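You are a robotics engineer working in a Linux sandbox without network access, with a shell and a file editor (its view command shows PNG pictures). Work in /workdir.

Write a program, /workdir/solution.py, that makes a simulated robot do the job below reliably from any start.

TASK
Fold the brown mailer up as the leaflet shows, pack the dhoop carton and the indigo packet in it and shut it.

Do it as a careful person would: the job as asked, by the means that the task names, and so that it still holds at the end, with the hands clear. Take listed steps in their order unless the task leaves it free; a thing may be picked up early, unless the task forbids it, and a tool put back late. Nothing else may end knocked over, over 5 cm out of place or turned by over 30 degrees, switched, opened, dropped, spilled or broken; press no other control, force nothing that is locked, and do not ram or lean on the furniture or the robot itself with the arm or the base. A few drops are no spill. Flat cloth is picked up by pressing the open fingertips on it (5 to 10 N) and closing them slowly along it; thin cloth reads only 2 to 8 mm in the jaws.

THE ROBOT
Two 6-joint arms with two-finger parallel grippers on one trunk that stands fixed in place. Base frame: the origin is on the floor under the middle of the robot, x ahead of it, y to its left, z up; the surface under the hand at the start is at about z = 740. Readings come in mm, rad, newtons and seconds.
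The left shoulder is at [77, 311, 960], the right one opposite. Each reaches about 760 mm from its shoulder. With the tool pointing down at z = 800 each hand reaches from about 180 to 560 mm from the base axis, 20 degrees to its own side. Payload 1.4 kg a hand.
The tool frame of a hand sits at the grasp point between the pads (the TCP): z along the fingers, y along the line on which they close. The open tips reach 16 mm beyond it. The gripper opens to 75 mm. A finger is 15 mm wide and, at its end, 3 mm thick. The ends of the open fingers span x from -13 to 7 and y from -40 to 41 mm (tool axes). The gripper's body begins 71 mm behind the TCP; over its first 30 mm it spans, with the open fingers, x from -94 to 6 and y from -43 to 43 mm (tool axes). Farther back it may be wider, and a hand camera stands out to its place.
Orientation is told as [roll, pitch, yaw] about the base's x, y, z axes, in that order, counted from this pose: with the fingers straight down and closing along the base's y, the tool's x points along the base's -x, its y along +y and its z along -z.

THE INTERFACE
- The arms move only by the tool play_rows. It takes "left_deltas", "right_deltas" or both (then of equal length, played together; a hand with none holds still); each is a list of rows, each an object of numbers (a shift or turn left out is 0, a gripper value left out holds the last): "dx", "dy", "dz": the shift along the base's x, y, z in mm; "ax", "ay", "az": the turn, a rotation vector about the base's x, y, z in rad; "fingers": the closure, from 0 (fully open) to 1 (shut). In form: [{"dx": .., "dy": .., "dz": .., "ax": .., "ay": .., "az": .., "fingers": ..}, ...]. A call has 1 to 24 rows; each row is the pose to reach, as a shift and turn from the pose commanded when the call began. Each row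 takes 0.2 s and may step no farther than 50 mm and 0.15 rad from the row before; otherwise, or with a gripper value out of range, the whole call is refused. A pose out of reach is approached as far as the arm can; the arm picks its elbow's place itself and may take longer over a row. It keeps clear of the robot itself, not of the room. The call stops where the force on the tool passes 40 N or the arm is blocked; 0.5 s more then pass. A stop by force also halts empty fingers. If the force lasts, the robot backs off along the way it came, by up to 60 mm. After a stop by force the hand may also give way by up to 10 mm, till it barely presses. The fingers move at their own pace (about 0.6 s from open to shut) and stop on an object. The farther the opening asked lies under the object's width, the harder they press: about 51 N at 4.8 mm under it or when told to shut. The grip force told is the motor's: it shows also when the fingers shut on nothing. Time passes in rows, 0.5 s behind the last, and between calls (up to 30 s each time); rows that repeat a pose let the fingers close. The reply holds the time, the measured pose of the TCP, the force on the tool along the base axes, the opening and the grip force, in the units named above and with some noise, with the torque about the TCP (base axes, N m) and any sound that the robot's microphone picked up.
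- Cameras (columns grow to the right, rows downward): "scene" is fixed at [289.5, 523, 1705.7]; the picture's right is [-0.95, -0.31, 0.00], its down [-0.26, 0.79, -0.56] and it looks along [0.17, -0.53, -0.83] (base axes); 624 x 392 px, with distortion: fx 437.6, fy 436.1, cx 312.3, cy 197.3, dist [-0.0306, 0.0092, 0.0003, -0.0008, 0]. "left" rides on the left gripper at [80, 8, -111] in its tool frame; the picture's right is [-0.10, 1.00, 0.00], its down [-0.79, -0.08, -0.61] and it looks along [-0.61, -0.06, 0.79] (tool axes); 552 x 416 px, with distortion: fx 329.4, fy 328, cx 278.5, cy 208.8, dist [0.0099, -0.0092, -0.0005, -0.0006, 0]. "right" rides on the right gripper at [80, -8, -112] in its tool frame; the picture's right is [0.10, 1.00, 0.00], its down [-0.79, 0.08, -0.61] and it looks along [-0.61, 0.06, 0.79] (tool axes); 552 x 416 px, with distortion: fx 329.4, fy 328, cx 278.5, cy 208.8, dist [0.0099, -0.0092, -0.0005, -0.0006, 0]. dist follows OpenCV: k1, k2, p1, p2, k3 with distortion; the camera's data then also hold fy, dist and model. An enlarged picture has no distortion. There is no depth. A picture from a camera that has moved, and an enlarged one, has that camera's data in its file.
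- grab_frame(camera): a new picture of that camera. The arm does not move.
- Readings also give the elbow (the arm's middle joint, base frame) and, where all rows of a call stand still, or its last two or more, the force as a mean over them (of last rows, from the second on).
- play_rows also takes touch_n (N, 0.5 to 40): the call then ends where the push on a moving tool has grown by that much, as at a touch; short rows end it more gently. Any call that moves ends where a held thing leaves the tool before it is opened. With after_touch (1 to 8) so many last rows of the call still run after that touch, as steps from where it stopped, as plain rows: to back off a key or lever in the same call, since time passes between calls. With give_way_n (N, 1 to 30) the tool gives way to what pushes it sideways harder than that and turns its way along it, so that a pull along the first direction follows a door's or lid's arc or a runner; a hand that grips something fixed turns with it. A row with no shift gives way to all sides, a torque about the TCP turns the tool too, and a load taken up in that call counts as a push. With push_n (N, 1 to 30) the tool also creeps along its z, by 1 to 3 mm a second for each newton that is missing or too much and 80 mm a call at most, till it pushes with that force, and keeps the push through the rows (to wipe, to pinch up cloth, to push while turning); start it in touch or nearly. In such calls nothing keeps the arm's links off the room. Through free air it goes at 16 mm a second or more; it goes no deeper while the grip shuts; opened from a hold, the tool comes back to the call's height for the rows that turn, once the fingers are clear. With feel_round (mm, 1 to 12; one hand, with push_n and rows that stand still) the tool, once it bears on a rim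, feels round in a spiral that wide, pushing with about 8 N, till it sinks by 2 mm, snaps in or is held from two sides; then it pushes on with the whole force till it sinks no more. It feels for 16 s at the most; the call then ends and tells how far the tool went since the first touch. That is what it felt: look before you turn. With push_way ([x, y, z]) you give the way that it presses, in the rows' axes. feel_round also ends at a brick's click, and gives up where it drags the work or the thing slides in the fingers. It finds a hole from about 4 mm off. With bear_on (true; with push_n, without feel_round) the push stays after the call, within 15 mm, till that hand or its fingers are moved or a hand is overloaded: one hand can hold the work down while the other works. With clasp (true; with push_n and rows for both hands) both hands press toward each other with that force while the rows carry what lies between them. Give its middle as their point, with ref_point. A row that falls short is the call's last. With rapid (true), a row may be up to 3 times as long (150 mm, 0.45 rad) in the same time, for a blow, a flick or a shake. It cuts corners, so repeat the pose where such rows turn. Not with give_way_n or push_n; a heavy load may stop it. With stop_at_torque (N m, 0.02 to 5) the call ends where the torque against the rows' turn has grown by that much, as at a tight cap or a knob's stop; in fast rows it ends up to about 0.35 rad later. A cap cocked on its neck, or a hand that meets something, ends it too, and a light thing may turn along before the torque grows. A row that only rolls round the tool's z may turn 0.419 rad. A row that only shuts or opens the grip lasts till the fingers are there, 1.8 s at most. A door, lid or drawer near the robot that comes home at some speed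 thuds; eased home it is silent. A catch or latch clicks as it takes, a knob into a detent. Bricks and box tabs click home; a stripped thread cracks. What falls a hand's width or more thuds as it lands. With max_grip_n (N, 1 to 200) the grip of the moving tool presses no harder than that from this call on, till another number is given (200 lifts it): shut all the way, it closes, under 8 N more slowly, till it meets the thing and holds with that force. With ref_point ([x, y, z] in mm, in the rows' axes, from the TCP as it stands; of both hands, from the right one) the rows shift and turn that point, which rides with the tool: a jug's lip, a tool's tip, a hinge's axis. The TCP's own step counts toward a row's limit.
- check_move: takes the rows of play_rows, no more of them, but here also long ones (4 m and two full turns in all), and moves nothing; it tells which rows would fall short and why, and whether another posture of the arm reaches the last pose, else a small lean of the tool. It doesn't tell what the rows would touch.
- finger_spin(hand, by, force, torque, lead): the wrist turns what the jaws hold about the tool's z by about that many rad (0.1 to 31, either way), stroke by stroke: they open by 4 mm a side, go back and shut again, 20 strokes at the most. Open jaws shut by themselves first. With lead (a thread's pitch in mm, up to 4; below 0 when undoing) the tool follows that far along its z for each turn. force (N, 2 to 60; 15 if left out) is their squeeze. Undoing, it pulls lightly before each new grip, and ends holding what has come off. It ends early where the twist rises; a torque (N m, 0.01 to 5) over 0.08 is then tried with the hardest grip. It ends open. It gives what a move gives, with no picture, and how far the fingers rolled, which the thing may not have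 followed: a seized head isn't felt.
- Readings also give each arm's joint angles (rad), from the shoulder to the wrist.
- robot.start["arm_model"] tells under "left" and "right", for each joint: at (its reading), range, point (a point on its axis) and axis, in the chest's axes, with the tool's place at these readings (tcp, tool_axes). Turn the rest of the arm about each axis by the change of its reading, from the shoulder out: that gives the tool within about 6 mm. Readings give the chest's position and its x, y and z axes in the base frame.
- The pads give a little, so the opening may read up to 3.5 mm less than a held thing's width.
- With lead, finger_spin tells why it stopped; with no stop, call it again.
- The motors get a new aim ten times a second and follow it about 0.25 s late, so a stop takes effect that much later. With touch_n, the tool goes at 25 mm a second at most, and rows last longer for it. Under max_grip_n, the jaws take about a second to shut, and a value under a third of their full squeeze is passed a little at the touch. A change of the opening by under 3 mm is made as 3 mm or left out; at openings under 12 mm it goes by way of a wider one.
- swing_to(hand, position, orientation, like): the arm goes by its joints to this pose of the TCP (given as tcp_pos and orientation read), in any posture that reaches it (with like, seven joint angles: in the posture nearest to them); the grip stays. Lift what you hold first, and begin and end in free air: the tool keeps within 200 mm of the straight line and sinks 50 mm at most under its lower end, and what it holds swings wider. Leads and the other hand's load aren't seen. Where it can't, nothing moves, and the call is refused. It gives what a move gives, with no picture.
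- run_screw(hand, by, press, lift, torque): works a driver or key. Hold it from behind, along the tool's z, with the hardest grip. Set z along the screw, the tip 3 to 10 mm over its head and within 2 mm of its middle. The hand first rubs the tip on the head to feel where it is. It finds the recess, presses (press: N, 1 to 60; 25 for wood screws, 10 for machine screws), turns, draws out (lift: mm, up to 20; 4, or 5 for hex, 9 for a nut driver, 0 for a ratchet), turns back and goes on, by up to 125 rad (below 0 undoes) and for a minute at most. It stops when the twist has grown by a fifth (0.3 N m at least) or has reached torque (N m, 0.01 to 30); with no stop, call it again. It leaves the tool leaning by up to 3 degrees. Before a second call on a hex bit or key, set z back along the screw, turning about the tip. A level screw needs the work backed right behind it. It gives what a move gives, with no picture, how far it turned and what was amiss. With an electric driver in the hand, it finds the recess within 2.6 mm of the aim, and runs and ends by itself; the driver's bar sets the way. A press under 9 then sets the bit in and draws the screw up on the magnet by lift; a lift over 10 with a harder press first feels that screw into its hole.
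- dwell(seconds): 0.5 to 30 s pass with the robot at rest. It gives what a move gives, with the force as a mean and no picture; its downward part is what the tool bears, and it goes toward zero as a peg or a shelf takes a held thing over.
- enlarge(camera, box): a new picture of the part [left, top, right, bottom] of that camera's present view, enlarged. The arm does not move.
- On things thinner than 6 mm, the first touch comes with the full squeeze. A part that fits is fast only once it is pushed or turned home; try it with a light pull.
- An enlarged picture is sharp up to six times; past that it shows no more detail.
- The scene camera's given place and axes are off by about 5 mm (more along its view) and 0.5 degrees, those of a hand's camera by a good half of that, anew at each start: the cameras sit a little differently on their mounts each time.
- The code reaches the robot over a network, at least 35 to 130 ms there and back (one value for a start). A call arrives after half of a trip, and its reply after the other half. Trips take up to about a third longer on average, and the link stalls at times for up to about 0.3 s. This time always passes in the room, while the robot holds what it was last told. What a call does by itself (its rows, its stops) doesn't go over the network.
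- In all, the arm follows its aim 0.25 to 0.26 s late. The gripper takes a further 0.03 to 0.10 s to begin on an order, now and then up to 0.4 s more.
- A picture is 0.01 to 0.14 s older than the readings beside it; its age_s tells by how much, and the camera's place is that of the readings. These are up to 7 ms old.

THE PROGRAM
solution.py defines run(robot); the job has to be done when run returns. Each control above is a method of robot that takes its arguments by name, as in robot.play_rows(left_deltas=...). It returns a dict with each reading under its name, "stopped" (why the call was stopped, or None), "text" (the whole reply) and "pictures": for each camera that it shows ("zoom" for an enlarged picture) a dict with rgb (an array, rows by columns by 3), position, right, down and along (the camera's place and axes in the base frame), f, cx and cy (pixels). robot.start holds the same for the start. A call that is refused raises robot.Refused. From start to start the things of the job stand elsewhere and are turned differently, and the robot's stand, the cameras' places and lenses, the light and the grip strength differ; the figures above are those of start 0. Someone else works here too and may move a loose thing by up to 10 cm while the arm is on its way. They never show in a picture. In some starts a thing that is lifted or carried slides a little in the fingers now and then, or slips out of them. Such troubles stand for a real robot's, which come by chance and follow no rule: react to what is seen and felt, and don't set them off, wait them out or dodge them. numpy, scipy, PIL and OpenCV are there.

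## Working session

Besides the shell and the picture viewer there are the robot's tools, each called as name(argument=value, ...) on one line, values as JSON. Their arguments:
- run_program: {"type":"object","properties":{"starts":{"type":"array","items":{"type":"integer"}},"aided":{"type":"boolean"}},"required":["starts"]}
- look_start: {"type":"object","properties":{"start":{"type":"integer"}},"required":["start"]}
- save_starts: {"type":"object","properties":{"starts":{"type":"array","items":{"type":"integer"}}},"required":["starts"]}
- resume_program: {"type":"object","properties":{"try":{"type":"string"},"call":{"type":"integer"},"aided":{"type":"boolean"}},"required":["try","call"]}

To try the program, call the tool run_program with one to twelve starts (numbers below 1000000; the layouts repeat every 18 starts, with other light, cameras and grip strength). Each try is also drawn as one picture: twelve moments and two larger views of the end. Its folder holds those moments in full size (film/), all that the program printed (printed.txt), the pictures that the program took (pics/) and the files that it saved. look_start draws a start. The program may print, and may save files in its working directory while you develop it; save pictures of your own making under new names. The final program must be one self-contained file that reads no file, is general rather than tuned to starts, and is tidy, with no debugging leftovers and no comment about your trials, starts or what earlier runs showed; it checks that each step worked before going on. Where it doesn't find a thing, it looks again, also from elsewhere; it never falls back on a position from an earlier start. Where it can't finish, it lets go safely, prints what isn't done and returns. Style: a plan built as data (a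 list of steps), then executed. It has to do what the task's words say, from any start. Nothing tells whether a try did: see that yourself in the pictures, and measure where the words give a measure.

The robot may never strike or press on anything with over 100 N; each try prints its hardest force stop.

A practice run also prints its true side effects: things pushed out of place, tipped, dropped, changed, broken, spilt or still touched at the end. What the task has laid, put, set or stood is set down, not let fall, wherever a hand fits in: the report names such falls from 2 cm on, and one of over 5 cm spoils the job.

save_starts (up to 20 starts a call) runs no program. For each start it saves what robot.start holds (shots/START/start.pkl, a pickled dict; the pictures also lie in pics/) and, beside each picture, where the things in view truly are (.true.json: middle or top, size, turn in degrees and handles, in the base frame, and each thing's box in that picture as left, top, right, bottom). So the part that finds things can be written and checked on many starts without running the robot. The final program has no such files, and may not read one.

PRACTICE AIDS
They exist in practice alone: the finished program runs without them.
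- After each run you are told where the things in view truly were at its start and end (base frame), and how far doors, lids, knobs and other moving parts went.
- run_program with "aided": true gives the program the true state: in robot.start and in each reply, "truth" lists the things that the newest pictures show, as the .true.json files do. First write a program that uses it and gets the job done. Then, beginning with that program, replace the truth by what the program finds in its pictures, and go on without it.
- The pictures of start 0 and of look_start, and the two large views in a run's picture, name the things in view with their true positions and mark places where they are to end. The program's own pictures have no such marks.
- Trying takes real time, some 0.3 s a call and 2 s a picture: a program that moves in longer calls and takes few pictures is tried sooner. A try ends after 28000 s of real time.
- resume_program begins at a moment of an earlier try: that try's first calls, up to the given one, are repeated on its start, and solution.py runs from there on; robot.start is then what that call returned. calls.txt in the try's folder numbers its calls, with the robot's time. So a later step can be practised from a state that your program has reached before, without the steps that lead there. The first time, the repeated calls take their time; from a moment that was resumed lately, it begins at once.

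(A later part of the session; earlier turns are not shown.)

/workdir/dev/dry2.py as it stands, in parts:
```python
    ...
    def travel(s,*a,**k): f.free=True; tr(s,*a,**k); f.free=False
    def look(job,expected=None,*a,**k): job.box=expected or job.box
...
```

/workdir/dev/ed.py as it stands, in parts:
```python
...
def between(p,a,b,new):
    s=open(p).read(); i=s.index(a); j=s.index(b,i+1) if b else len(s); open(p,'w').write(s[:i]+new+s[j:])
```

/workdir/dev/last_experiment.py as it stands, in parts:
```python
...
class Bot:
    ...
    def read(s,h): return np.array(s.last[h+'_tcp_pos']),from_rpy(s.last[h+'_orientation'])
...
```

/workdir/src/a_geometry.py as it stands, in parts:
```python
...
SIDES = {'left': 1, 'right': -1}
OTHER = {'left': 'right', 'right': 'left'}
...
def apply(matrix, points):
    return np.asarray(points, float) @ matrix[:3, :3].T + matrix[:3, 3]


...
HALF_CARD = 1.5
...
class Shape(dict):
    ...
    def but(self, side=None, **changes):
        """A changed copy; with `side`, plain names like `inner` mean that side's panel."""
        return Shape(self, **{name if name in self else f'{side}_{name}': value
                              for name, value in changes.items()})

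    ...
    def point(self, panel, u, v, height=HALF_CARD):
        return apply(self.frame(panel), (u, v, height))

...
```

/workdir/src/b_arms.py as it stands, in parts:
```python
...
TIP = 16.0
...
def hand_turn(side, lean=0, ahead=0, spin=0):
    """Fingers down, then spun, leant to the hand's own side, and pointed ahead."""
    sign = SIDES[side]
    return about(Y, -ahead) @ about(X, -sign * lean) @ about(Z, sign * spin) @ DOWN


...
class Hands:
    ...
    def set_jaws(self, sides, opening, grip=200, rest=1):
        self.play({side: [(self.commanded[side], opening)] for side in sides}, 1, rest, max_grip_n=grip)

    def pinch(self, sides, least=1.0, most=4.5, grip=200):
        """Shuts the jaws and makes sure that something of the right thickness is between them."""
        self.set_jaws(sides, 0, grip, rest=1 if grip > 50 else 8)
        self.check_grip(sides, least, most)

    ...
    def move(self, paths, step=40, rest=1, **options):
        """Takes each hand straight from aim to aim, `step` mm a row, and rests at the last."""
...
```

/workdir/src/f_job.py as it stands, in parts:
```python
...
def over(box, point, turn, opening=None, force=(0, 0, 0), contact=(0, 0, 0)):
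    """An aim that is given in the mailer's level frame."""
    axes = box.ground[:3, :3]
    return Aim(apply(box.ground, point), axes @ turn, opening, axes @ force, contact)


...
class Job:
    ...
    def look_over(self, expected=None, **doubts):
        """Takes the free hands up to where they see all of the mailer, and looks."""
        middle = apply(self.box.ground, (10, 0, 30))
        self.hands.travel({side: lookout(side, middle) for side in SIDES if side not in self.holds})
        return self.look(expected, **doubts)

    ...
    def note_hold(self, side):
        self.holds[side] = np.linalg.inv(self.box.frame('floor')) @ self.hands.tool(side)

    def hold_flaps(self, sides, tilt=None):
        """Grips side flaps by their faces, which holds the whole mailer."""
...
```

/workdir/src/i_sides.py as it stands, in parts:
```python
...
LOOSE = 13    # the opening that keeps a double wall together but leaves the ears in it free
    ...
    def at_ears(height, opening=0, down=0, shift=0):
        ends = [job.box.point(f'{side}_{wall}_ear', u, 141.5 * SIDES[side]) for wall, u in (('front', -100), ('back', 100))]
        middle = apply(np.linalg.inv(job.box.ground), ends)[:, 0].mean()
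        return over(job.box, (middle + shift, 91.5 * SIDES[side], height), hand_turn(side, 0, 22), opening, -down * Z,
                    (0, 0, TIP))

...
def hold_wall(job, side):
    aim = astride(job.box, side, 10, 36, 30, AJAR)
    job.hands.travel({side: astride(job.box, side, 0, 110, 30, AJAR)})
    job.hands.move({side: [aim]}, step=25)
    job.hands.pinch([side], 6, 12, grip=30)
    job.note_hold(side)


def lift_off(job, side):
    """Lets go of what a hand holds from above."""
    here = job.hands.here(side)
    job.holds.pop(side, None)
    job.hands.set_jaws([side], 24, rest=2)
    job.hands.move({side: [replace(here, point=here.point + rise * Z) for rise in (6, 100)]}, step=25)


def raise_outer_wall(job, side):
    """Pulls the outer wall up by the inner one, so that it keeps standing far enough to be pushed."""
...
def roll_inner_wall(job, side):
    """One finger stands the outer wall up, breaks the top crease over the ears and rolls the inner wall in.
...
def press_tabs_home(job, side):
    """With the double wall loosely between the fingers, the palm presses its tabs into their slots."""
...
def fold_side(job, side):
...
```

```bash
cd /workdir && cat src/i_sides.py src/k_lid.py src/z_plan.py dev/wrap.py
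```

```text
# ---------------------------------------------------------------------------------------------------
# Steps: the side walls
# ---------------------------------------------------------------------------------------------------

LOOSE = 13    # the opening that keeps a double wall together but leaves the ears in it free


def stand_walls_up(job, side):
    """Pinches a side's two ears and draws them down, which stands the front and back walls upright.
    The other hand's pinch on its double wall keeps what was gained while the ears are gripped anew."""
    hands = job.hands

    def at_ears(height, opening=0, down=0, shift=0):
        ends = [job.box.point(f'{side}_{wall}_ear', u, 141.5 * SIDES[side]) for wall, u in (('front', -100), ('back', 100))]
        middle = apply(np.linalg.inv(job.box.ground), ends)[:, 0].mean()
        return over(job.box, (middle + shift, 91.5 * SIDES[side], height), hand_turn(side, 0, 22), opening, -down * Z,
                    (0, 0, TIP))

    hands.travel({side: replace(at_ears(110, 26), turn=job.box.ground[:3, :3] @ hand_turn(side, 10, 22))})
    hands.move({side: [at_ears(70, 26)]}, rest=0)
    for _ in range(3):
        hands.move({side: [at_ears(17, 26)]}, step=25)
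        hands.pinch([side], grip=10)
        hands.set_jaws([OTHER[side]], LOOSE)
        hands.move({side: [at_ears(6, down=7, shift=-2)]}, step=6, rest=2)
        hands.set_jaws([OTHER[side]], 0)
        job.look(job.box.but(front=87, back=87))
        if min(job.box['front'], job.box['back']) > 85:
            break
        hands.set_jaws([side], 26)
    else:
        raise Trouble('the front and back walls do not stand upright')
    job.note_hold(side)


def astride(box, side, u, height, ahead, opening, down=0):
    """The aim that has a side's double wall between the fingers."""
    return over(box, (u, EAR_V * SIDES[side], height), hand_turn(side, 0, ahead), opening, -down * Z, (0, 0, TIP))


def hold_wall(job, side):
    aim = astride(job.box, side, 10, 36, 30, AJAR)
    job.hands.travel({side: astride(job.box, side, 0, 110, 30, AJAR)})
    job.hands.move({side: [aim]}, step=25)
    job.hands.pinch([side], 6, 12, grip=30)
    job.note_hold(side)


def lift_off(job, side):
    """Lets go of what a hand holds from above."""
    here = job.hands.here(side)
    job.holds.pop(side, None)
    job.hands.set_jaws([side], 24, rest=2)
    job.hands.move({side: [replace(here, point=here.point + rise * Z) for rise in (6, 100)]}, step=25)


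def raise_outer_wall(job, side):
    """Pulls the outer wall up by the inner one, so that it keeps standing far enough to be pushed."""
    hands, sign = job.hands, SIDES[side]

    def by_flap(outer, inner, lift=0, inward=0, opening=0):
        """`inner` counts from the table; the forces act along the outer wall's normal and toward its crease."""
        force = (0, -sign * (lift * sin(outer) + inward * cos(outer)), lift * cos(outer) - inward * sin(outer))
        aim = by_side_flap(job.box.but(side, outer=outer), side, inner - outer, opening)
        return replace(aim, force=job.box.ground[:3, :3] @ force)

    job.hold_flaps([side])
    hands.move({side: [by_flap(*each) for each in ((4, 65, 0, 2), (10, 78, 0, 4), (25, 88, 1, 4), (45, 95, 1, 3),
                                                   (68, 100, 1.5, 2), (90, 105, 1.7, 4))]}, step=15)
    hands.wait(5)
    hands.move({side: [by_flap(70, 92, 0.7), by_flap(46, 78)]}, rest=0)
    del job.holds[side]
    hands.set_jaws([side], 52)
    hands.move({side: [by_flap(46, 78, opening=52).backed(55)]})
    job.look_over(job.box.but(side, outer=39, inner=34))


def roll_inner_wall(job, side):
    """One finger stands the outer wall up, breaks the top crease over the ears and rolls the inner wall in.
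    It ends with the double wall pinched."""
    hands, sign, box = job.hands, SIDES[side], job.box

    def finger_on_inner(outer, top, inner, reach, lean, opening, force=0, slant=0, gap=0):
        """The tip of the inner finger on the inner wall, `reach` from its crease, pushing `slant` off downward."""
        point = box.but(side, outer=outer, top=top, inner=inner).point(f'{side}_inner', -8, sign * (INNER_V + reach), -gap)
        aim = over(box, Z, hand_turn(side, lean, 12), opening, force * vec(0, -sign * sin(slant), -cos(slant)),
                   (0, -sign * (opening / 2 + 1), TIP))
        return replace(aim, point=point)

    def play(path, step):
        hands.move({side: [finger_on_inner(*each) for each in path]}, step)

    hands.travel({side: over(box, (-8, 220 * sign, 140), hand_turn(side, 30, 12), 52, contact=(0, 0, TIP))})
    hands.move({side: [over(box, (-8, 220 * sign, 55), hand_turn(side, 35, 12), 52, contact=(0, 0, TIP)),
                       finger_on_inner(40, 0, 32, 12, 35, 52, gap=22), finger_on_inner(42, 0, 32, 10, 35, 52, gap=3)]},
               step=25, rest=0)
    play([(60, 0, 29, 10, 35, 52, 0.7, 90), (75, 0, 29, 10, 35, 52, 1, 80), (88, 0, 30, 10, 35, 52, 1.5, 70)], 12)
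    for top, inner, force, slant in ((12, 60, 8, 35), (20, 60, 12, 30), (40, 55, 13, 25), (65, 50, 12, 18), (85, 45, 12, 12)):
        play([(90, top, inner, 10, 35, 52, force, slant)], 6)
    play([(90, 60, 40, 10, 35, 52, 3, 35), (90, 55, 35, 20, 35, 52, 2, 40), (90, 55, 40, 30, 35, 50, 2, 30)], 6)
    for each in ((65, 55, 34, 28, 40), (80, 60, 38, 20, 32), (88, 70, 42, 12, 24), (90, 83, 44, 5, 17)):
        play([(90, *each, 2)], 6)
    hands.move({side: [astride(box, side, -8, 26, 12, 0)]}, step=6, rest=4, max_grip_n=200)
    hands.check_grip([side], 6, 12)
    job.look(box.but(side, outer=90, top=65, inner=115))
    job.note_hold(side)


def press_tabs_home(job, side):
    """With the double wall loosely between the fingers, the palm presses its tabs into their slots."""
    hands, box = job.hands, job.box

    def palm(height, down):
        return astride(box, side, 25, height, 45, LOOSE).pushing(-down * Z, apply(box.ground, (-33, EAR_V * SIDES[side], 68)))

    hands.set_jaws([side], LOOSE, rest=2)
    hands.move({side: [astride(box, side, 25, 32, 45, LOOSE)]}, step=6, rest=2)
    for height, down in ((24, 3), (20, 8), (16, 15), (13, 22)):
        hands.move({side: [palm(height, down)]}, step=6, rest=2)
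    hands.move({side: [astride(box, side, 25, 26, 45, LOOSE), astride(box, side, 10, 36, 30, LOOSE)]}, step=15)
    if hands.clicks < 2:
        raise Trouble('the tabs did not click home')
    job.latched.add(side)
    job.box = box.but(side, top=87, inner=93)


def fold_side(job, side):
    other = OTHER[side]
    if other in job.latched:
        hold_wall(job, other)
    else:
        job.hold_flaps([other])
    job.look_over()
    raise_outer_wall(job, side)
    job.hands.clicks = 0
    roll_inner_wall(job, side)
    if other not in job.latched:
        job.let_flaps_go([other])
        job.look_over()
        stand_walls_up(job, other)
    press_tabs_home(job, side)
    for hand in (other, side):
        lift_off(job, hand)
    job.look_over()


# ---------------------------------------------------------------------------------------------------
# Steps: the lid
# ---------------------------------------------------------------------------------------------------

def on_lid(box, side, s, v, off=0):
    """The point `s` from the lid's crease and `v` to a side, `off` the lid toward its inside."""
    return box.point('lid', LID_U + s, SIDES[side] * v, HALF_CARD + off)


def along_lid(box, side, slant):
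    """The tool's turn in the plane of the lid, pointing in from a side."""
    return box.axes('lid') @ pointing((-cos(slant), -sin(slant) * SIDES[side], 0), -X)


def by_lid_edge(box, side, opening=0, force=(0, 0, 0)):
    return Aim(on_lid(box, side, 68, 84), along_lid(box, side, 76), opening, force)


def by_folded_wing(box, side, opening=0, force=(0, 0, 0)):
    return Aim(on_lid(box, side, 46, 54, 1.5), along_lid(box, side, 74), opening, force, (0, 0, TIP))


def behind_wing(box, side, angle, opening, force=0, reach=35, gap=0):
    """The tip of the finger that is on the lid's inside, on the outside of a wing."""
    wing, turn = f'{side}_wing', along_lid(box, side, 74)
    box = box.but(**{wing: angle})
    return Aim(box.point(wing, LID_U + 46, SIDES[side] * (WING_V + reach), -1 - gap), turn, opening,
               force * box.axes(wing)[:, 2], (0, np.sign(turn[:, 1] @ box.axes('lid')[:, 2]) * (opening / 2 + 1), TIP))


def fold_wing(job, side, holder):
    """Sweeps a wing over and pinches it to the lid, while the other hand takes up the push."""
    hands, box = job.hands, job.box
    hands.travel({side: behind_wing(box, side, 0, 55, reach=80, gap=20)})
    hands.move({side: [behind_wing(box, side, 0, 55, gap=15)]})
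    for path in (((0, 55, 1), (20, 55, 3.5), (45, 55, 3.5)), ((70, 55, 3), (95, 55, 3), (120, 52, 3)),
                 ((140, 38, 2), (160, 24, 1))):
        sweep = [behind_wing(box, side, *each) for each in path]
        hands.move({side: sweep, OTHER[side]: [holder.pushing(holder.force - 0.6 * aim.force, aim.point) for aim in sweep]},
                   step=12)
    hands.move({side: [by_folded_wing(box, side)]}, rest=4)
    hands.check_grip([side], 3.2, 10)
    job.box = box.but(side, wing=172)


def fold_wings(job):
    hands, box = job.hands, job.box

    def standing(angle):
        return box.but(lid=angle - box['back'])

    def meeting(angle):
        return replace(by_lid_edge(standing(55), 'right', 60), turn=along_lid(standing(angle), 'right', 76))

    hands.travel({'right': meeting(76).backed(72)})
    hands.move({'right': [meeting(70)]})
    hands.move({'right': [by_lid_edge(standing(64), 'right')]}, rest=3)
    hands.check_grip(['right'])
    hands.move({'right': [by_lid_edge(standing(angle), 'right', force=-Z) for angle in (74, 84, 94)]})
    job.box = standing(94)
    fold_wing(job, 'left', by_lid_edge(job.box, 'right', force=-0.5 * Z))
    hands.move({'right': [by_lid_edge(job.box, 'right', AJAR)]}, rest=2)
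    hands.move({'right': [by_lid_edge(job.box, 'right', AJAR).backed(90)]})
    fold_wing(job, 'right', by_folded_wing(job.box, 'left', force=0 * Z))
    hands.wait(SETTING_TIME)
    hands.move({'right': [behind_wing(job.box, 'right', *each) for each in ((150, 40), (125, 55), (100, 60))]
                + [behind_wing(job.box, 'right', 100, 60, gap=gap) for gap in (20, 70)]}, step=15)
    job.box = job.box.but(right_wing=103)
    job.note_hold('left')


def shut_lid(job):
    """The left hand brings the lid down by its folded wing, as the right keeps the tuck flap bent in."""
    hands, box = job.hands, placed(job, 440, lid=30)

    def behind_flap(lid, flap, reach, force, ahead, gap=0):
        shape = box.but(lid=lid, flap=flap)
        return Aim(shape.point('flap', FLAP_U + reach, -25, HALF_CARD - 5 - gap), box.ground[:3, :3] @ hand_turn('right', 25, ahead),
                   0, force * shape.axes('flap')[:, 2], (0, 0, TIP))

    def on_top(lid, down=0, gap=0):
        return Aim(on_lid(box.but(lid=lid), 'right', 92, 25, -2 - gap), box.ground[:3, :3] @ hand_turn('right', 15, 30),
                   0, -down * Z, (0, 0, TIP))

    def carrying(lid, opening=0):
        return by_folded_wing(box.but(lid=lid), 'left', opening, -2 * Z)

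    hands.move({'left': [carrying(15), carrying(30)],
                'right': [over(box, (0, -200, 200), hand_turn('right', 40, 10), 0, contact=(0, 0, TIP)),
                          over(box, (-20, -130, 250), hand_turn('right', 25, 15), 0, contact=(0, 0, TIP))]}, step=25)
    hands.move({'right': [behind_flap(30, 0, 46, 0, 15, gap) for gap in (25, 6)]})
    for path in (((30, 15, 46, 4, 15), (30, 35, 46, 6.5, 20)), ((30, 60, 44, 6, 28), (30, 85, 42, 5.5, 36)),
                 ((30, 105, 40, 5, 42), (30, 120, 38, 5, 45)), ((40, 118, 36, 4, 50), (50, 118, 34, 4, 55)),
                 ((58, 116, 32, 4, 58), (66, 114, 30, 4, 60))):
        sweep = [behind_flap(*each) for each in path]
        hands.move({'right': sweep, 'left': [carrying(each[0]).pushing(-2 * Z - 0.8 * aim.force, aim.point)
                                             for each, aim in zip(path, sweep)]}, step=12)
    hands.move({'right': [behind_flap(66, 100, 28, 0, 60, 15), behind_flap(66, 100, -25, 0, 45, 20), on_top(66, gap=20),
                          on_top(66, 2)], 'left': [carrying(66)] * 4}, step=15)
    del job.holds['left']
    leaving = by_folded_wing(box.but(lid=66), 'left', 15)
    hands.move({'left': [leaving]})
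    hands.move({'left': [leaving.backed(70), over(box, (0, 220, 150), hand_turn('left', 50, 20), contact=(0, 0, TIP))]}, step=12)
    for lid, down in ((75, 3), (82, 4), (88, 5), (90, 10)):
        hands.move({'right': [on_top(lid, down)]}, step=6)
    hands.move({'right': [on_top(90, gap=5), on_top(90, gap=80)]}, step=20)
    job.box = box
    job.look_over(box.but(lid=90, flap=90, left_wing=100, right_wing=100))


# ---------------------------------------------------------------------------------------------------
# The plan
# ---------------------------------------------------------------------------------------------------

@dataclass
class Step:
    name: str
    act: Callable
    done: Callable


def folded(crease, least):
    return lambda job: job.box[crease] > least


def latched(side):
    return lambda job: side in job.latched


PLAN = [
    Step('find the blank', calibrate, lambda job: job.room is not None),
    Step('raise the side flaps', raise_side_flaps, side_flaps_raised),
    Step('bring the blank to the work place', bring_to_place, lambda job: lies_at(job.box, placed(job, 340), 18)),
    Step('crease the back wall', crease_back_wall, folded('back', 20)),
    Step('fold up the front wall', fold_front_wall, folded('front', 72)),
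    Step('fold up the back wall', fold_back_wall, folded('back', 72)),
    *(Step(f'fold in the {side} {wall} ear', partial(fold_ear, side=side, wall=wall), folded(f'{side}_{wall}_ear', 76))
      for side in SIDES for wall in ('back', 'front')),
    *(Step(f'fold the {side} side wall', partial(fold_side, side=side), latched(side)) for side in SIDES),
    Step('fold the wings', fold_wings, folded('right_wing', 90)),
    Step('shut the lid', shut_lid, folded('lid', 85)),
]


def carry_out(job, step):
    if not step.done(job):
        step.act(job)
    return step.done(job)


def run(robot):
    job = Job(robot)
    for index, step in enumerate(PLAN):
        if not carry_out(job, step):
            print('Not done:', '; '.join(each.name for each in PLAN[index:]))
            break
# ======================= development wrapper =======================
import sys as _sys, types as _types, pickle as _pickle, io as _io, os as _os, time as _time, traceback as _tb, base64 as _b64, zlib as _zlib
_m=_types.ModuleType('sol'); _m.__dict__.update(globals()); _sys.modules['sol']=_m
for _c in list(globals().values()):
    if isinstance(_c,type) and _c.__module__==Trouble.__module__ and _c is not Trouble: _c.__module__='sol'
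_NAME={'front':'front wall','back':'back wall','lid':'lid','flap':'tuck flap'}; _SH={'front':'F','back':'B','lid':'L','flap':'T'}
for _s in SIDES:
    for _k,_n,_h in(('front_ear','front ear','fe'),('back_ear','back ear','be'),('wing','lid wing','w'),('outer','outer wall','o'),('top','wall top','t'),('inner','inner wall','i')):
        _NAME[f'{_s}_{_k}']=f'{_s} {_n}'; _SH[f'{_s}_{_k}']=_s[0]+_h
def _log(*a):
    open('log.txt','a').write(' '.join(str(np.round(x,1).tolist()) if isinstance(x,(np.ndarray,float,np.floating)) else str(x) for x in a)+'\n')
def _where():
    f=[x for x in _tb.extract_stack() if x.filename==_tb.extract_stack()[-1].filename and not x.name.startswith(('_','<')) and x.name not in('g','play','move','travel','run','carry_out','look','look_over','set_jaws')]
    return '/'.join(x.name for x in f[-2:])
class _Proxy:
    def __init__(s,r): s.r=r; s.start=r.start; s.Refused=r.Refused; s.calls=0; s.fresh={}; s.shape=None; s.dry=type(r).__name__=='Fake'
    def __getattr__(s,k):
        f=getattr(s.r,k)
        def g(**kw):
            s.calls+=1; r=f(**kw)
            if k=='grab_frame':
                for t in r.get('truth',[]): s.fresh[t['name'].replace('brown mailer ','').strip('{}')]=t
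            else:
                s.fresh={}
                extra=[l for l in r['text'].split('\n') if not l.startswith(('clock','left_','right_','chest','left joints','right joints','stops so far'))]
                if extra and k!='dwell': _log('  >>',s.calls,_where(),' | '.join(extra)[:260])
            return r
        return g
def _true_shape(T,guess):
    H={n:T[k] for n,k in _NAME.items() if k in T}
    if not H: return None
    g=Shape(guess,**{n:t['now'] for n,t in H.items()}); free=PLACE+[n for n in CREASES if n not in H]; free.remove('pitch')
    def make(x): return g.but(pitch=x[0],**dict(zip(free,x[1:])))
    def err(x):
        s=make(x); e=[(x[1:][5:]-[g[n] for n in free[5:]])*.02,[x[3]*.1]]
        for n,t in H.items():
            p=PANELS[n]; ax=s.axes(n)@(p.outward[1],-p.outward[0],0); o=np.array(p.outline); u=(o[0,0]+o[-1,0])/2 if p.crease[0]==0 else p.crease[0]
            d=s.point(n,u,p.crease[1])-t['pivot']; a=np.array(t['axis']); a=a*np.sign(a@ax)
            if 'ear' in n or 'wing' in n: d=d-ax*(d@ax)
            e+=[d,(ax-a)*100]
        return np.concatenate(e)
    return make(least_squares(err,[g['pitch']+.01]+[g[n] for n in free]).x),set(H)
def _text(s,seen=None,ref=None):
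    t='%.0f,%.0f,%.0f y%.1f p%.0f r%.0f '%tuple(s[n] for n in PLACE)
    return t+' '.join('%s=%.0f'%(_SH[n],s[n])+('(%+.0f)'%(ref[n]-s[n]) if ref and abs(ref[n]-s[n])>2.5 else '') for n in CREASES if (abs(s[n])>1.5 or ref and abs(ref[n])>2.5) and (seen is None or n in seen))
def _truth(job,guess):
    r=job.hands.robot; t=_true_shape(r.fresh,Shape(r.shape or guess,**{n:guess[n] for n in PLACE}))
    if t: r.shape=t[0]
    return t
def _spy(job,tag=''):
    r=job.hands.robot
    if r.dry or not OPT.get('spy'): return
    r.grab_frame(camera='scene'); t=_truth(job,job.box)
    if t: _log('   spy',tag,_text(*t))
_views=[]; _view0=Eyes.view
def _view(s,side):
    v=_view0(s,side); _views.append((s.robot.calls,side,v.camera.copy(),[p.astype('f4') for p in s.hands.parts(side)[:-3]+s.hands.parts(OTHER[side])])); return v
_look0=Job.look
def _look(job,expected=None,*a,**k):
    r=job.hands.robot; expected=expected or job.box; _views.clear(); t0=_time.time(); fit=bad=None
    try: fit=_look0(job,expected,*a,**k)
    except Trouble as e: bad=e
    t=_truth(job,job.box); q='q%.2f n%d'%(fit.quality,fit.seen.sum()) if fit else 'FAILED'
    if t: d=np.linalg.inv(t[0].ground)@job.box.ground; _log(' look',r.calls,_where(),q,'err[%.1f %.1f %.1f]'%(d[0,3],d[1,3],job.box['yaw']-t[0]['yaw']),_text(*t,job.box))
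    else: _log(' look',r.calls,_where(),q,'est',_text(job.box))
    _pickle.dump(dict(views=list(_views),expected=dict(expected),doubts=k,where=_where(),got=dict(job.box),truth=t and dict(t[0]),seen=t and t[1],things=r.fresh,holds=list(job.holds)),open('look%04d.pkl'%r.calls,'wb'))
    if t and OPT.get('truth') and (bad or OPT['truth']>1 or np.hypot(*d[:2,3])>12): _log('  (truth used)'); job.box=Shape(job.box,**{n:t[0][n] for n in['x','y','yaw',*t[1]]}); return fit
    if bad: raise bad
    return fit
_play0=Hands.play
def _play(s,stations,*a,**k):
    _play0(s,stations,*a,**k)
    if OPT.get('spy',0)>1 and OPT.get('in','') in _where(): _spy(s.robot.job)
    if OPT.get('moves') and not s.robot.dry: _log('    mv',s.robot.calls,_where(),*[x for h in stations for x in(h[0],apply(np.linalg.inv(s.robot.job.box.ground)@s.tool(h),(0,0,TIP)).round().astype(int),'e',(s.read_pose(h)-s.commanded[h])[:3,3].round().astype(int),'F',np.round(s.readings[h+'_ft_force']).astype(int),'w%.1f'%s.opening(h))])
_wait0=Hands.wait
def _wait(s,sec): _wait0(s,sec); _spy(s.robot.job,'wait')
Eyes.view,Job.look,Hands.play,Hands.wait=_view,_look,_play,_wait
_solve0=solve_calibration
def solve_calibration(*a):
    r=_solve0(*a); _log(' cal',len(r[3]),r[3],{h:np.degrees(o).round(1).tolist() for h,o in r[0].items()},_text(r[2])); return r
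class _Pk(_pickle.Pickler):
    def persistent_id(s,o): return 'robot' if isinstance(o,_Proxy) else None
_marks={}; _carry0=carry_out; _Job0=Job; _run0=run
class _Stop(BaseException): pass
def carry_out(job,step):
    r=job.hands.robot; r.job=job
    if STATE and not _marks and step.name!=STATE['name']: return True
    f=_io.BytesIO(); job.hands.readings={k:v for k,v in job.hands.readings.items() if k not in('pictures','truth','arm_model')}; _Pk(f).dump((job,r.shape))
    _marks[step.name]=dict(name=step.name,calls=r.calls,job=f.getvalue()); _pickle.dump(_marks,open('state.pkl','wb'))
    if OPT.get('stop') and OPT['stop'] in step.name: raise _Stop
    _log('==',step.name,'call',r.calls,'t=%.0f'%job.hands.readings['clock'],'real %.0f'%(_time.time()-_T0))
    if r.dry: r.r.step=step.name; r.r.job=job
    return _carry0(job,step)
def Job(robot):
    if not STATE: return _Job0(robot)
    u=_pickle.Unpickler(_io.BytesIO(STATE['job'])); u.persistent_load=lambda p:robot; job,robot.shape=u.load(); robot.calls=STATE['calls']
    job.__dict__={**getattr(_Job0,'DEFAULTS',{}),**job.__dict__}
    if robot.dry: robot.r.place(job)
    return job
def run(robot):
    global _T0; _T0=_time.time()
    try: _run0(_Proxy(robot))
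    except _Stop: _log('stopped')
    except Exception as e: _log('CRASH',_tb.format_exc()[-700:]); print('CRASH',repr(e))
    _log('end real %.0f'%(_time.time()-_T0))
```

```bash
cd /workdir && ./lg 053 | cut -c1-220 | tail -30; echo; ./lg 052 | cut -c1-220 | tail -32; ls runs/053_start5 | head -30; nproc; free -g | head -2
```

```text
### runs/053_start5
== fold the left side wall call 161 t=358 real 0
 look 164 fold_side q0.85 n549 err[0.4 1.5 1.1] 388,-3,-0 y2.3 p-0 r-0 F=76 B=76 L=-38(+10) lfe=86 lbe=86 lt=7(-7) li=58(+9) rfe=86(+3) rbe=86(-5)
 look 170 fold_side/clamp_ears q0.76 n273 err[0.1 1.9 0.9] 388,-3,-0 y2.4 p0 r0 F=80 B=77 lfe=86(-4) lbe=86 lt=7(-7) li=58(+9) rfe=88 rbe=88(-8) ri=34(+3)
 look 173 fold_side/clamp_ears q0.73 n211 err[-0.2 1.8 0.9] 388,-3,-0 y2.3 p0 r0 F=91 B=85 lfe=86 lbe=86 lt=7(-7) li=58(+9) rfe=87 rbe=87(-7) ri=34(+3)
 look 176 fold_side/clamp_ears q0.74 n211 err[-0.4 2.0 0.9] 388,-3,-0 y2.3 p0 r-0 F=91 B=85 lfe=86 lbe=86 lt=7(-7) li=58(+9) rfe=87 rbe=87(-7) ri=34(+4)
 look 179 fold_side/clamp_ears q0.72 n210 err[-0.6 2.0 0.8] 388,-3,-0 y2.3 p0 r-0 F=91 B=85 lfe=86 lbe=86 lt=7(-7) li=58(+9) rfe=87 rbe=87(-7) ri=34(+4)
 look 182 fold_side/clamp_ears q0.71 n208 err[-0.8 2.1 0.8] 388,-3,-0 y2.3 p0 r-0 F=91 B=85 lfe=86 lbe=86 lt=7(-7) li=58(+10) rfe=87 rbe=87(-7) ri=34(+4)
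 look 185 fold_side/clamp_ears q0.71 n208 err[-0.8 2.4 0.8] 387,-3,-0 y2.1 p0 r-0 F=91 B=85 lfe=86 lbe=86 lt=7(-7) li=58(+10) rfe=87 rbe=87(-7) ri=34(+3)
CRASH Traceback (most recent call last):
  File "solution.py", line 1598, in run
    try: _run0(_Proxy(robot))
         ~~~~~^^^^^^^^^^^^^^^
  File "solution.py", line 1493, in run
    if not carry_out(job, step):
           ~~~~~~~~~^^^^^^^^^^^
  File "solution.py", line 1589, in carry_out
    return _carry0(job,step)
  File "solution.py", line 1486, in carry_out
    step.act(job)
    ~~~~~~~~^^^^^
  File "solution.py", line 1333, in fold_side
    clamp_ears(job, other)
    ~~~~~~~~~~^^^^^^^^^^^^
  File "solution.py", line 1231, in clamp_ears
    raise Trouble('the front and back walls do not stand upright')
<run_path>.Trouble: the front and back walls do not stand upright

end real 68

   spy wait 388,-2,0 y2.3 p-0 r0 F=78 B=85 L=-38 lfe=86 lbe=86 lt=7 li=59 rbe=145
 look 149 fold_ear q0.78 n540 err[0.0 0.6 1.0] 388,-2,-0 y2.3 p-0 r-0 F=78 B=76 L=-38(+9) lfe=86 lbe=86 lt=6(-6) li=59(+8) rbe=86
== fold in the right front ear call 149 t=325 real 528
   spy wait 389,-2,1 y2.4 p-0 r0 F=84 B=76 lfe=86 lbe=86 lt=7 li=59 rfe=145 rbe=86 ri=34
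 look 161 fold_ear q0.87 n563 err[0.4 1.4 1.1] 388,-3,-0 y2.3 p0 r-0 F=76 B=76 L=-38(+9) lfe=86 lbe=86 lt=7(-7) li=58(+9) rfe=86(+3) rbe=86(-4)
== fold the left side wall call 161 t=358 real 589
 look 164 fold_side q0.84 n547 err[0.6 1.0 1.1] 388,-3,-0 y2.3 p-0 r-0 F=76 B=76 L=-38(+9) lfe=86 lbe=86 lt=7(-7) li=58 rfe=86(+4) rbe=86(-4)
 look 171 fold_side q0.74 n217 err[-0.2 3.6 0.6] 387,-3,-0 y2.2 p-0 r0 F=79 B=86 lfe=86(-3) lbe=86(+3) lt=7(-7) li=58 rfe=85(+6) rbe=85 ri=34(+4)
   spy wait 387,-7,-0 y2.1 p-0 r0 F=79 B=86 L=-38 lfe=87 lbe=88 lo=80 li=26 rfe=89 rbe=89 ri=34
 look 180 fold_side/raise_outer_wall q0.84 n440 err[-0.9 3.0 1.0] 388,-7,-0 y1.8 p0 r0 F=79 B=86 L=-38(+11) lfe=86 li=34 rfe=89 rbe=89(-5) ri=34(+4)
  >> 193 fold_side/roll_inner_wall stopped in row 2 (left hand): the held thing left the tool; the commanded pose is now the measured one
 look 197 fold_side/roll_inner_wall q0.74 n184 err[0.8 3.7 0.7] 388,-7,0 y2.2 p0 r-0 F=80 B=87(-4) lfe=90(-3) lbe=90 lo=90(+7) lt=59(+12) li=121(-20) rfe=89 rbe=89(-4) ri=34(+4)
CRASH Traceback (most recent call last):
  File "solution.py", line 1586, in run
    try: _run0(_Proxy(robot))
         ~~~~~^^^^^^^^^^^^^^^
  File "solution.py", line 1481, in run
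    if not carry_out(job, step):
           ~~~~~~~~~^^^^^^^^^^^
  File "solution.py", line 1577, in carry_out
    return _carry0(job,step)
  File "solution.py", line 1474, in carry_out
    step.act(job)
    ~~~~~~~~^^^^^
  File "solution.py", line 1324, in fold_side
    roll_inner_wall(job, side)
    ~~~~~~~~~~~~~~~^^^^^^^^^^^
  File "solution.py", line 1304, in roll_inner_wall
    raise Trouble('the tabs did not click home')
<run_path>.Trouble: the tabs did not click home

end real 742
calls.txt
film
film.png
log.txt
look0164.pkl
look0170.pkl
look0173.pkl
look0176.pkl
look0179.pkl
look0182.pkl
look0185.pkl
pics
printed.txt
solution.py
state.pkl
2
               total        used        free      shared  buff/cache   available
Mem:               3           0           3           0           0           3
```

```bash
cd /workdir && cat dev/dry2.py dev/core.py dev/ed.py; cat lg
```

```text
"""dry run of solution.py (dev build) with a perfect robot: python3 dev/dry2.py 5 7 ..."""
import sys,os,json,pickle,numpy as np
sys.path.insert(0,'/workdir/dev'); import geo
np.set_printoptions(suppress=True,linewidth=200,precision=0)
def one(n,verbose):
    st=pickle.load(open(f'/workdir/shots/{n}/start.pkl','rb')); T={}
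    for c in('scene','left','right'):
        for t in json.load(open(f'/workdir/shots/{n}/pics/000_{c}.true.json'))['things']: T[t['name']]=t
    g={'__name__':'solx'}; exec(compile(open('/workdir/solution.py').read(),'solution.py','exec'),g); G=type('G',(),{k:staticmethod(v) if callable(v) and not isinstance(v,type) else v for k,v in g.items() if not k.startswith('__')})
    m=T['brown mailer']; blank=G.Shape.flat(x=m['centre'][0],y=m['centre'][1],yaw=m['yaw']+90); out={}; low=[]; ext=[-1e9]
    class Fake:
        Refused=ValueError; dry=True
        def __init__(s):
            s.start=st; s.r=dict(st,text='',stopped=None); s.A={h:G.Arm(h,st) for h in G.SIDES}; s.K={h:geo.Kin(st['arm_model'][h],geo.A(0,0,960.2)) for h in s.A}
            s.q={h:a.home for h,a in s.A.items()}; s.c={h:a.tool for h,a in s.A.items()}; s.step=''; s.job=None; s.w={h:75 for h in s.A}; s.free=False; s.n=0
        def place(s,job):
            s.r=dict(job.hands.readings,text=''); s.c=dict(job.hands.commanded); s.q={h:job.hands.joints(h) for h in s.A}; s.w={h:job.hands.opening(h) for h in s.A}
        def note(s,k,v,info=''):
            if 'hits' in k and '-h' not in sys.argv: return
            key=(s.step,g['_where']().split('/')[-1] if verbose else '',k)
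            if key not in out or v<out[key][0]: out[key]=(v,info,s.n)
        def play_rows(s,**k):
            s.n+=1; H=[h for h in s.A if h+'_deltas' in k]; base=dict(s.c); s.r=dict(s.r,text='heard: click, click' if 'side wall' in s.step else ''); job=s.job
            for i in range(len(k[H[0]+'_deltas'])):
                for h in H:
                    d=k[h+'_deltas'][i]; a=s.A[h]; P=G.nudged(base[h],np.array([d[x] for x in('dx','dy','dz','ax','ay','az')])); df=G.difference(P,s.c[h]); s.c[h]=P
                    assert np.linalg.norm(df[:3])<50 and np.linalg.norm(df[3:])<.15
                    s.q[h],e=a.inverse(P,s.q[h]); s.r[h+'_tcp_pos']=P[:3,3]; s.r[h+'_orientation']=geo.to_rpy(P[:3,:3]); s.r[h+'_joint angles']=np.insert(s.q[h],2,0)
                    if 'fingers' in d: s.w[h]=s.r[h+'_width']=75*(1-d['fingers'])
                    if e>1: s.note('IK '+h[0],-e)
                    mm=np.degrees(np.minimum(s.q[h]-a.low,a.high-s.q[h]))
                    if mm.min()<3: s.note('lim %sj%d'%(h[0],mm.argmin()+1),mm.min())
                    C=G.apply(a.forward(s.q[h]+a.offsets),geo.cl(s.w[h])[0]); far=job.room[1] if job.room else blank.outline()[:,0].max()
                    if (v:=(far+15+.68*(C[:,2]-740)-C[:,0])[C[:,2]<1010].min(initial=99))<10: s.note('leaflet '+h[0],v)
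                    if job.room: low.append((s.step,C[C[:,2]<768]))
                    if s.free and '-h' in sys.argv:
                        if (v:=C[:,2].min()-740)<28: s.note('low '+h[0],v)
                        box=job.box if job.room else blank
                        for nm,p in G.PANELS.items():
                            e_,z=geo.pdist(G.apply(np.linalg.inv(box.frame(nm)),C),p.outline)
                            if (v:=np.hypot(e_,z).min()-1.5)<9: s.note(f'{h[0]} hits {nm}',v)
                (a,ra,ga),(c,rc,gc)=[geo.spheres(s.K[h],s.q[h]) for h in s.K]; D=np.linalg.norm(a[:,None]-c[None],axis=2)-ra[:,None]-rc[None]
                if D.min()<15: i,j=np.unravel_index(D.argmin(),D.shape); s.note('arms',D.min(),f'{ga[i]}/{gc[j]}')
                for h,a,r in(('l',a,ra),('r',c,rc)):
                    d=np.stack([a[:,0]-164,np.maximum(a[:,2]-862,781-a[:,2])],1); v=(np.linalg.norm(np.maximum(d,0),axis=1)+np.minimum(d.max(1),0)-r).min()
                    if v<8: s.note('shelf '+h,v)
            return s.r
        def dwell(s,**k): s.n+=1; return s.r
    f=Fake(); tr=G.Hands.travel
    def travel(s,*a,**k): f.free=True; tr(s,*a,**k); f.free=False
    def look(job,expected=None,*a,**k): job.box=expected or job.box
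    G.Hands.travel=travel; G._Job0.look=look; G.Hands.check_grip=lambda *a,**k:None
    g['sight_blank']=lambda job,side,b:G.Sighting(side,0,0,blank,0); g['solve_calibration']=lambda arms,mounts,S:({h:np.zeros(6) for h in arms},mounts,blank,np.zeros(len(S)))
    if os.path.exists('/workdir/dev/dryitems.py'): exec(open('/workdir/dev/dryitems.py').read(),dict(locals(),np=np))
    d=f'/tmp/dry{n}'; os.makedirs(d,exist_ok=True); os.chdir(d); open('log.txt','w'); g['run'](f)
    L=open('log.txt').read(); txt=f'--- {n}: {f.n} calls '+(L[L.index('CRASH'):] if 'CRASH' in L else ''); last=None
    for (step,wh,k),(v,info,c) in out.items():
        txt+=('' if step==last else '\n  '+step+':')+f' [{wh+" "*bool(wh)}{k} {v:.0f}{" "*bool(info)}{info}]'; last=step
    pickle.dump((low,f.job.room,f.job.lane),open('low.pkl','wb'))
    return txt
if __name__=='__main__':
    from multiprocessing import Pool
    N=[int(a) for a in sys.argv[1:] if a.isdigit()] or range(18)
    for t in Pool(2).starmap(one,[(n,'-v' in sys.argv) for n in N],1): print(t)
import glob,sys,os,pickle,json,time
for _f in sorted(glob.glob('/workdir/src/[a-z]_*.py')): exec(compile(open(_f).read(),_f,'exec'))
np.set_printoptions(suppress=True,linewidth=200,precision=2)
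def overlay(view,shape,gain=1.2):
    im=np.clip(view.rgb[...,::-1]*gain,0,255).astype('u1').copy(); im[view.hidden>0]=im[view.hidden>0]*.6+(60,0,0)
    e=Edges(view,shape,4); w,s=e.match(shape,.8)
    for p,ok in zip(e.pixels,(s>0)&(abs(w)<2)): cv2.circle(im,tuple((p*16).round().astype(int)),16,(0,255,0) if ok else (0,0,255),-1,cv2.LINE_AA,4)
    return im
def sheet(ims,cols=3,scale=1,path='/tmp/a.png'):
    ims=list(ims)+[ims[0]*0]*(-len(ims)%cols); W=np.vstack([np.hstack(ims[i:i+cols]) for i in range(0,len(ims),cols)])
    cv2.imwrite(path,cv2.resize(W,None,fx=scale,fy=scale,interpolation=cv2.INTER_AREA))
def sub(p,a,b):
    s=open(p).read(); assert a in s,(p,a); open(p,'w').write(s.replace(a,b))
def between(p,a,b,new):
    s=open(p).read(); i=s.index(a); j=s.index(b,i+1) if b else len(s); open(p,'w').write(s[:i]+new+s[j:])
#!/bin/bash
# ./lg [run number|-N last N] [grep -v pattern]
cd /workdir; if [[ $1 == -* ]]; then D=$(ls -d runs/* | tail $1); elif [[ -n $1 ]]; then D=$(ls -d runs/$1*); else D=$(ls -d runs/* | tail -1); fi
for d in $D; do echo "### $d"; grep -Ev "${2:-    mv}" $d/log.txt | cut -c1-${W:-230}; done
```

```bash
cd /workdir && sed -n '/^def clamp_ears/,/^def astride/p' runs/053_start5/solution.py; grep -n "clamp" -A14 dev/seq.py | sed -n 1,60p; sed -n 160,186p runs/053_start5/calls.txt | cut -c1-200
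```

```text
def clamp_ears(job, side):
    """Pinches a side's two ears and presses on them, which holds the front and back walls upright."""
    hands = job.hands

    def at_ears(u, height, opening=0, down=0):
        return over(job.box, (u, 91.5 * SIDES[side], height), hand_turn(side, 0, 22), opening, -down * Z, (0, 0, TIP))

    gap = sum(job.box.point(f'{side}_{wall}_ear', u, 141.5 * SIDES[side]) for wall, u in (('front', -100), ('back', 100))) / 2
    u, height = apply(np.linalg.inv(job.box.ground), gap)[0], 17
    hands.travel({side: at_ears(u, 110, 26)})
    hands.move({side: [at_ears(u, 70, 26), at_ears(u, height, 26)]}, step=30)
    hands.pinch([side], grip=8)
    for _ in range(6):
        front, back = UPRIGHT - job.box['front'], UPRIGHT - job.box['back']
        if max(abs(front), abs(back)) < 2.5:
            break
        u, height = u + 0.4 * (front - back), max(height - 0.4 * (front + back), 2)
        hands.move({side: [at_ears(u, height, down=5)]}, step=4, rest=2)
        job.look(job.box.but(front=UPRIGHT - front / 3, back=UPRIGHT - back / 3))
    else:
        raise Trouble('the front and back walls do not stand upright')
    hands.set_jaws([side], 0, grip=30, rest=3)
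    job.note_hold(side)


def astride(box, side, u, height, ahead, opening, down=0):
89:    b.do('p',**{h:[VC(a,h,18,1,u=5)]},hold=6,opt=dict(max_grip_n=6)); b.see('clamp',(h,'scene'),[h]); b.log(b.last[h+'_width'],b.last[h+'_grip_force'])
90-    for z,F,u in((13,3,1),(10,5,-3),(8,6,-6)): b.do('q',**{h:[VC(a,h,z,1,F,u,F=90,B=90)]},v=5,hold=2); b.see('pressed',(h,'scene'),[h])
91-    b.do('p',**{h:[VC(a,h,9,1,4,-5)]},hold=3,opt=dict(max_grip_n=30)); b.see('firm',(h,'scene'),[h])
92-def rise(b,a,h):
93-    b.do('r',**{h:[SW(a,h,*x,tilt=5) for x in((4,65,1,0,2),(10,78,1,0,4),(25,88,1,1,4),(45,95,1,1,3),(68,100,1,1.5,2),(90,105,1,1.7,4))]},hold=1,v=15); b.see('outer',('scene',),[h]); b.r.dwell(seconds=5)
94-    b.do('s',**{h:[SW(a,h,70,92,1,.7,tilt=5),SW(a,h,46,78,tilt=5)]}); b.do('s',**{h:[SW(a,h,46,78,.3,tilt=5)]},hold=1)
95-    b.do('s',**{h:[SW(a,h,46,78,.3,back=55,tilt=5)]},hold=1); b.see('rel',('scene',),[h])
96-def roll(b,a,h):
97-    b.do('a',**{h:[wp((-8,SG[h]*220,140),ori(h,30,12),.3),wp((-8,SG[h]*220,55),ori(h,35,12),.3),RF(a,h,40,0,32,12,35,52,gap=22),RF(a,h,42,0,32,10,35,52,gap=3)]},v=25)
98-    b.do('b',**{h:[RF(a,h,*x) for x in((60,0,29,10,35,52,.7,90),(75,0,29,10,35,52,1,80),(88,0,30,10,35,52,1.5,70))]},v=12,hold=1); b.see('o90',('scene',),[h])
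99-    for x in((90,12,60,10,35,52,8,35),(90,20,60,10,35,52,12,30),(90,40,55,10,35,52,13,25),(90,65,50,10,35,52,12,18),(90,85,45,10,35,52,12,12)):
100-        b.do('c',**{h:[RF(a,h,*x)]},v=6,hold=1); b.see(str(x[1:4]),('scene',),[h])
101-    b.do('c',**{h:[RF(a,h,*x) for x in((90,60,40,10,35,52,3,35),(90,55,35,20,35,52,2,40),(90,55,40,30,35,50,2,30))]},v=6,hold=1); b.see('r30',('scene',),[h])
102-    for x in((90,65,55,34,28,40,2,0),(90,80,60,38,20,32,2,0),(90,88,70,42,12,24,2,0),(90,90,83,44,5,17,2,0)):
103-        b.do('c',**{h:[RF(a,h,*x)]},v=6,hold=1); b.see(str(x[1:4]),('scene',),[h])
160 358.2 s grab_frame
161 358.3 s grab_frame
162 360.1 s play_rows
163 360.2 s grab_frame
164 360.3 s grab_frame
165 363.4 s play_rows
166 364.9 s play_rows
167 368.8 s play_rows
168 371.1 s play_rows
169 371.2 s grab_frame
170 371.4 s grab_frame
171 373.8 s play_rows
172 373.9 s grab_frame
173 374.0 s grab_frame
174 375.9 s play_rows
175 375.9 s grab_frame
176 376.1 s grab_frame
177 377.9 s play_rows
178 377.9 s grab_frame
179 378.1 s grab_frame
180 379.9 s play_rows
181 380.0 s grab_frame
182 380.1 s grab_frame
183 381.9 s play_rows
184 382.0 s grab_frame
185 382.1 s grab_frame
```

```bash
cd /workdir && cat > /tmp/e.py <<'EOF'
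exec(open('dev/ed.py').read())
p='src/i_sides.py'
between(p,'def stand_walls_up','def astride','''def at_ears(box, side, height, opening=0, down=0, shift=0):
    """The aim that has a side's two ears between the fingers."""
    ends = [box.point(f'{side}_{wall}_ear', u, 141.5 * SIDES[side]) for wall, u in (('front', -100), ('back', 100))]
    middle = apply(np.linalg.inv(box.ground), ends)[:, 0].mean()
    return over(box, (middle + shift, 91.5 * SIDES[side], height), hand_turn(side, 0, 22), opening, -down * Z, (0, 0, TIP))


def draw_ears_down(job, side, goal, loosen=()):
    """Pinches a side's two ears and draws them down till the fingertips meet the floor, which stands the
    front and back walls up to about `goal`. A hand in `loosen` keeps the ears only until they are pinched."""
    hands, box = job.hands, job.box
    stroke = np.clip(1.15 * (goal - (box['front'] + box['back']) / 2), 3, 15)
    hands.move({side: [at_ears(box, side, 2 * HALF_CARD + stroke, 26)]}, step=25, rest=2)
    hands.pinch([side], grip=10)
    for hand in loosen:
        hands.set_jaws([hand], LOOSE)
    shift = 0.4 * (box['back'] - box['front']) - 3
    hands.move({side: [at_ears(box, side, 2 * HALF_CARD, down=7, shift=shift)]}, step=4, rest=2)
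    hands.set_jaws([side], 0, grip=30, rest=3)
    job.look(box.but(front=min(goal, 89), back=min(goal, 89)))
    job.note_hold(side)


def clamp_ears(job, side):
    """Holds the front and back walls nearly upright, but not so far in that they are in the inner wall's way."""
    hands = job.hands
    hands.travel({side: at_ears(job.box, side, 110, 26)})
    hands.move({side: [at_ears(job.box, side, 70, 26)]}, rest=0)
    draw_ears_down(job, side, 86)
    for height in (6, 9, 12):
        if max(job.box['front'], job.box['back']) > 90:
            hands.move({side: [at_ears(job.box, side, height, down=3)]}, rest=2)
            job.look()


''')
between(p,'def fold_side',None,'''def fold_side(job, side):
    hands, other = job.hands, OTHER[side]
    if other in job.latched:
        hold_wall(job, other)
    else:
        job.hold_flaps([side])
        job.look_over()
        clamp_ears(job, other)
    raise_outer_wall(job, side)
    hands.clicks = 0
    roll_inner_wall(job, side)
    if other not in job.latched:
        hands.set_jaws([other], 26)
        job.look()
        draw_ears_down(job, other, 92, loosen=[side])
    press_tabs_home(job, side)
    for hand in (other, side):
        lift_off(job, hand)
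    job.look_over()


''')
EOF
python3 /tmp/e.py; export OMP_NUM_THREADS=1; ./b "runs/052:left side" spy=1 moves=1 stop=wings && python3 dev/dry2.py 5 -v
```

```text
resume runs/052_start5 161 fold the left side wall
--- 5: 83 calls 
```

resume_program(try="runs/052_start5", call=161, aided=true)

```text
start 5: the program ran to its end; ended at 417 s after 37 calls; force stops 1, the hardest at 40 N; side effects: order box is still touched; order box right side is still touched; order box left side is still touched; order box left inner is still touched; picture: runs/055_start5/film.png
truly, at the start (base frame, mm): brown mailer middle [393.0, 37.0, 741.0], turned -84.0 degrees; dhoop carton middle [391.0, 367.0, 749.0], turned 173.0 degrees; brown mailer inside top [397.0, 37.0, 743.0], turned -84.0 degrees; indigo packet middle [427.0, -303.0, 751.0], turned -109.0 degrees; brown mailer left wall top middle [376.0, 198.0, 741.0], turned to 0.0 degrees (shut 90.0, open 0.0); brown mailer left inner wall middle [373.0, 233.0, 741.0], turned to 0.0 degrees (shut 90.0, open 0.0); brown mailer left outer wall middle [380.0, 162.0, 741.0], turned to -0.0 degrees (shut 90.0, open 0.0); brown mailer left front ear middle [294.0, 142.0, 741.0], turned to -0.0 degrees (shut 90.0, open 0.0); brown mailer right front ear middle [317.0, -86.0, 741.0], turned to -0.0 degrees (shut 90.0, open 0.0); brown mailer left back ear middle [468.0, 160.0, 741.0], turned to 0.0 degrees (shut 90.0, open 0.0); brown mailer front wall middle [304.0, 28.0, 741.0], turned to 0.0 degrees (shut 90.0, open 0.0); brown mailer right outer wall middle [406.0, -88.0, 741.0], turned to -0.0 degrees (shut 90.0, open 0.0); brown mailer right wall top middle [409.0, -124.0, 741.0], turned to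 0.0 degrees (shut 90.0, open 0.0); brown mailer right inner wall middle [413.0, -159.0, 741.0], turned to 0.0 degrees (shut 90.0, open 0.0); brown mailer back wall middle [481.0, 46.0, 741.0], turned to -0.0 degrees (shut 90.0, open 0.0); brown mailer left lid wing middle [558.0, 161.0, 741.0], turned to 0.0 degrees (shut 90.0, open 0.0)
truly, at the end (base frame, mm): brown mailer middle [389.0, -2.0, 742.0], turned -88.0 degrees; dhoop carton middle [391.0, 367.0, 749.0], turned 173.0 degrees; brown mailer inside top [393.0, -2.0, 743.0], turned -88.0 degrees; indigo packet middle [427.0, -303.0, 751.0], turned -109.0 degrees; brown mailer left inner wall middle [386.0, 85.0, 778.0], turned to 112.5 degrees (shut 90.0, open 0.0); brown mailer left outer wall middle [386.0, 91.0, 775.0], turned to 90.0 degrees (shut 90.0, open 0.0); brown mailer left front ear middle [351.0, 86.0, 776.0], turned to 89.6 degrees (shut 90.0, open 0.0); brown mailer left wall top middle [386.0, 88.0, 808.0], turned to 67.5 degrees (shut 90.0, open 0.0); brown mailer right front ear middle [357.0, -95.0, 776.0], turned to 86.5 degrees (shut 90.0, open 0.0); brown mailer right outer wall middle [393.0, -128.0, 742.0], turned to 0.1 degrees (shut 90.0, open 0.0); brown mailer left back ear middle [422.0, 89.0, 776.0], turned to 89.6 degrees (shut 90.0, open 0.0); brown mailer right back ear middle [428.0, -93.0, 776.0], turned to 86.3 degrees (shut 90.0, open 0.0); brown mailer right wall top middle [394.0, -164.0, 742.0], turned to 1.2 degrees (shut 90.0, open 0.0); brown mailer right inner wall middle [395.0, -194.0, 761.0], turned to 33.8 degrees (shut 90.0, open 0.0); brown mailer front wall middle [329.0, -4.0, 774.0], turned to 83.0 degrees (shut 90.0, open 0.0); brown mailer back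 wall middle [450.0, 0.0, 774.0], turned to 81.7 degrees (shut 90.0, open 0.0)
truly, parts that move: brown mailer left wall top turns from 90 (shut) to 0 (open) degrees: 0 at the start, -0.5 to 72.8 on the way, 67.5 at the end; brown mailer left inner wall turns from 90 (shut) to 0 (open) degrees: 0 at the start, 0 to 112.5 on the way, 112.5 at the end; brown mailer left outer wall turns from 90 (shut) to 0 (open) degrees: -0 at the start, -0 to 92.4 on the way, 90 at the end; brown mailer left front ear turns from 90 (shut) to 0 (open) degrees: -0 at the start, -0 to 107.5 on the way, 89.6 at the end; brown mailer right front ear turns from 90 (shut) to 0 (open) degrees: -0 at the start, -0 to 87.7 on the way, 86.5 at the end; brown mailer left back ear turns from 90 (shut) to 0 (open) degrees: 0 at the start, 0 to 103.7 on the way, 89.6 at the end; brown mailer front wall turns from 90 (shut) to 0 (open) degrees: 0 at the start, 0 to 83 on the way, 83 at the end; brown mailer right outer wall turns from 90 (shut) to 0 (open) degrees: -0 at the start, -0 to 0.6 on the way, 0.1 at the end
CRASH Trouble('stopped in row 1 (right hand): the force on the tool passed its limit at 40 N (the readings are from after the stop); the commanded pose is now the measured one')
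```

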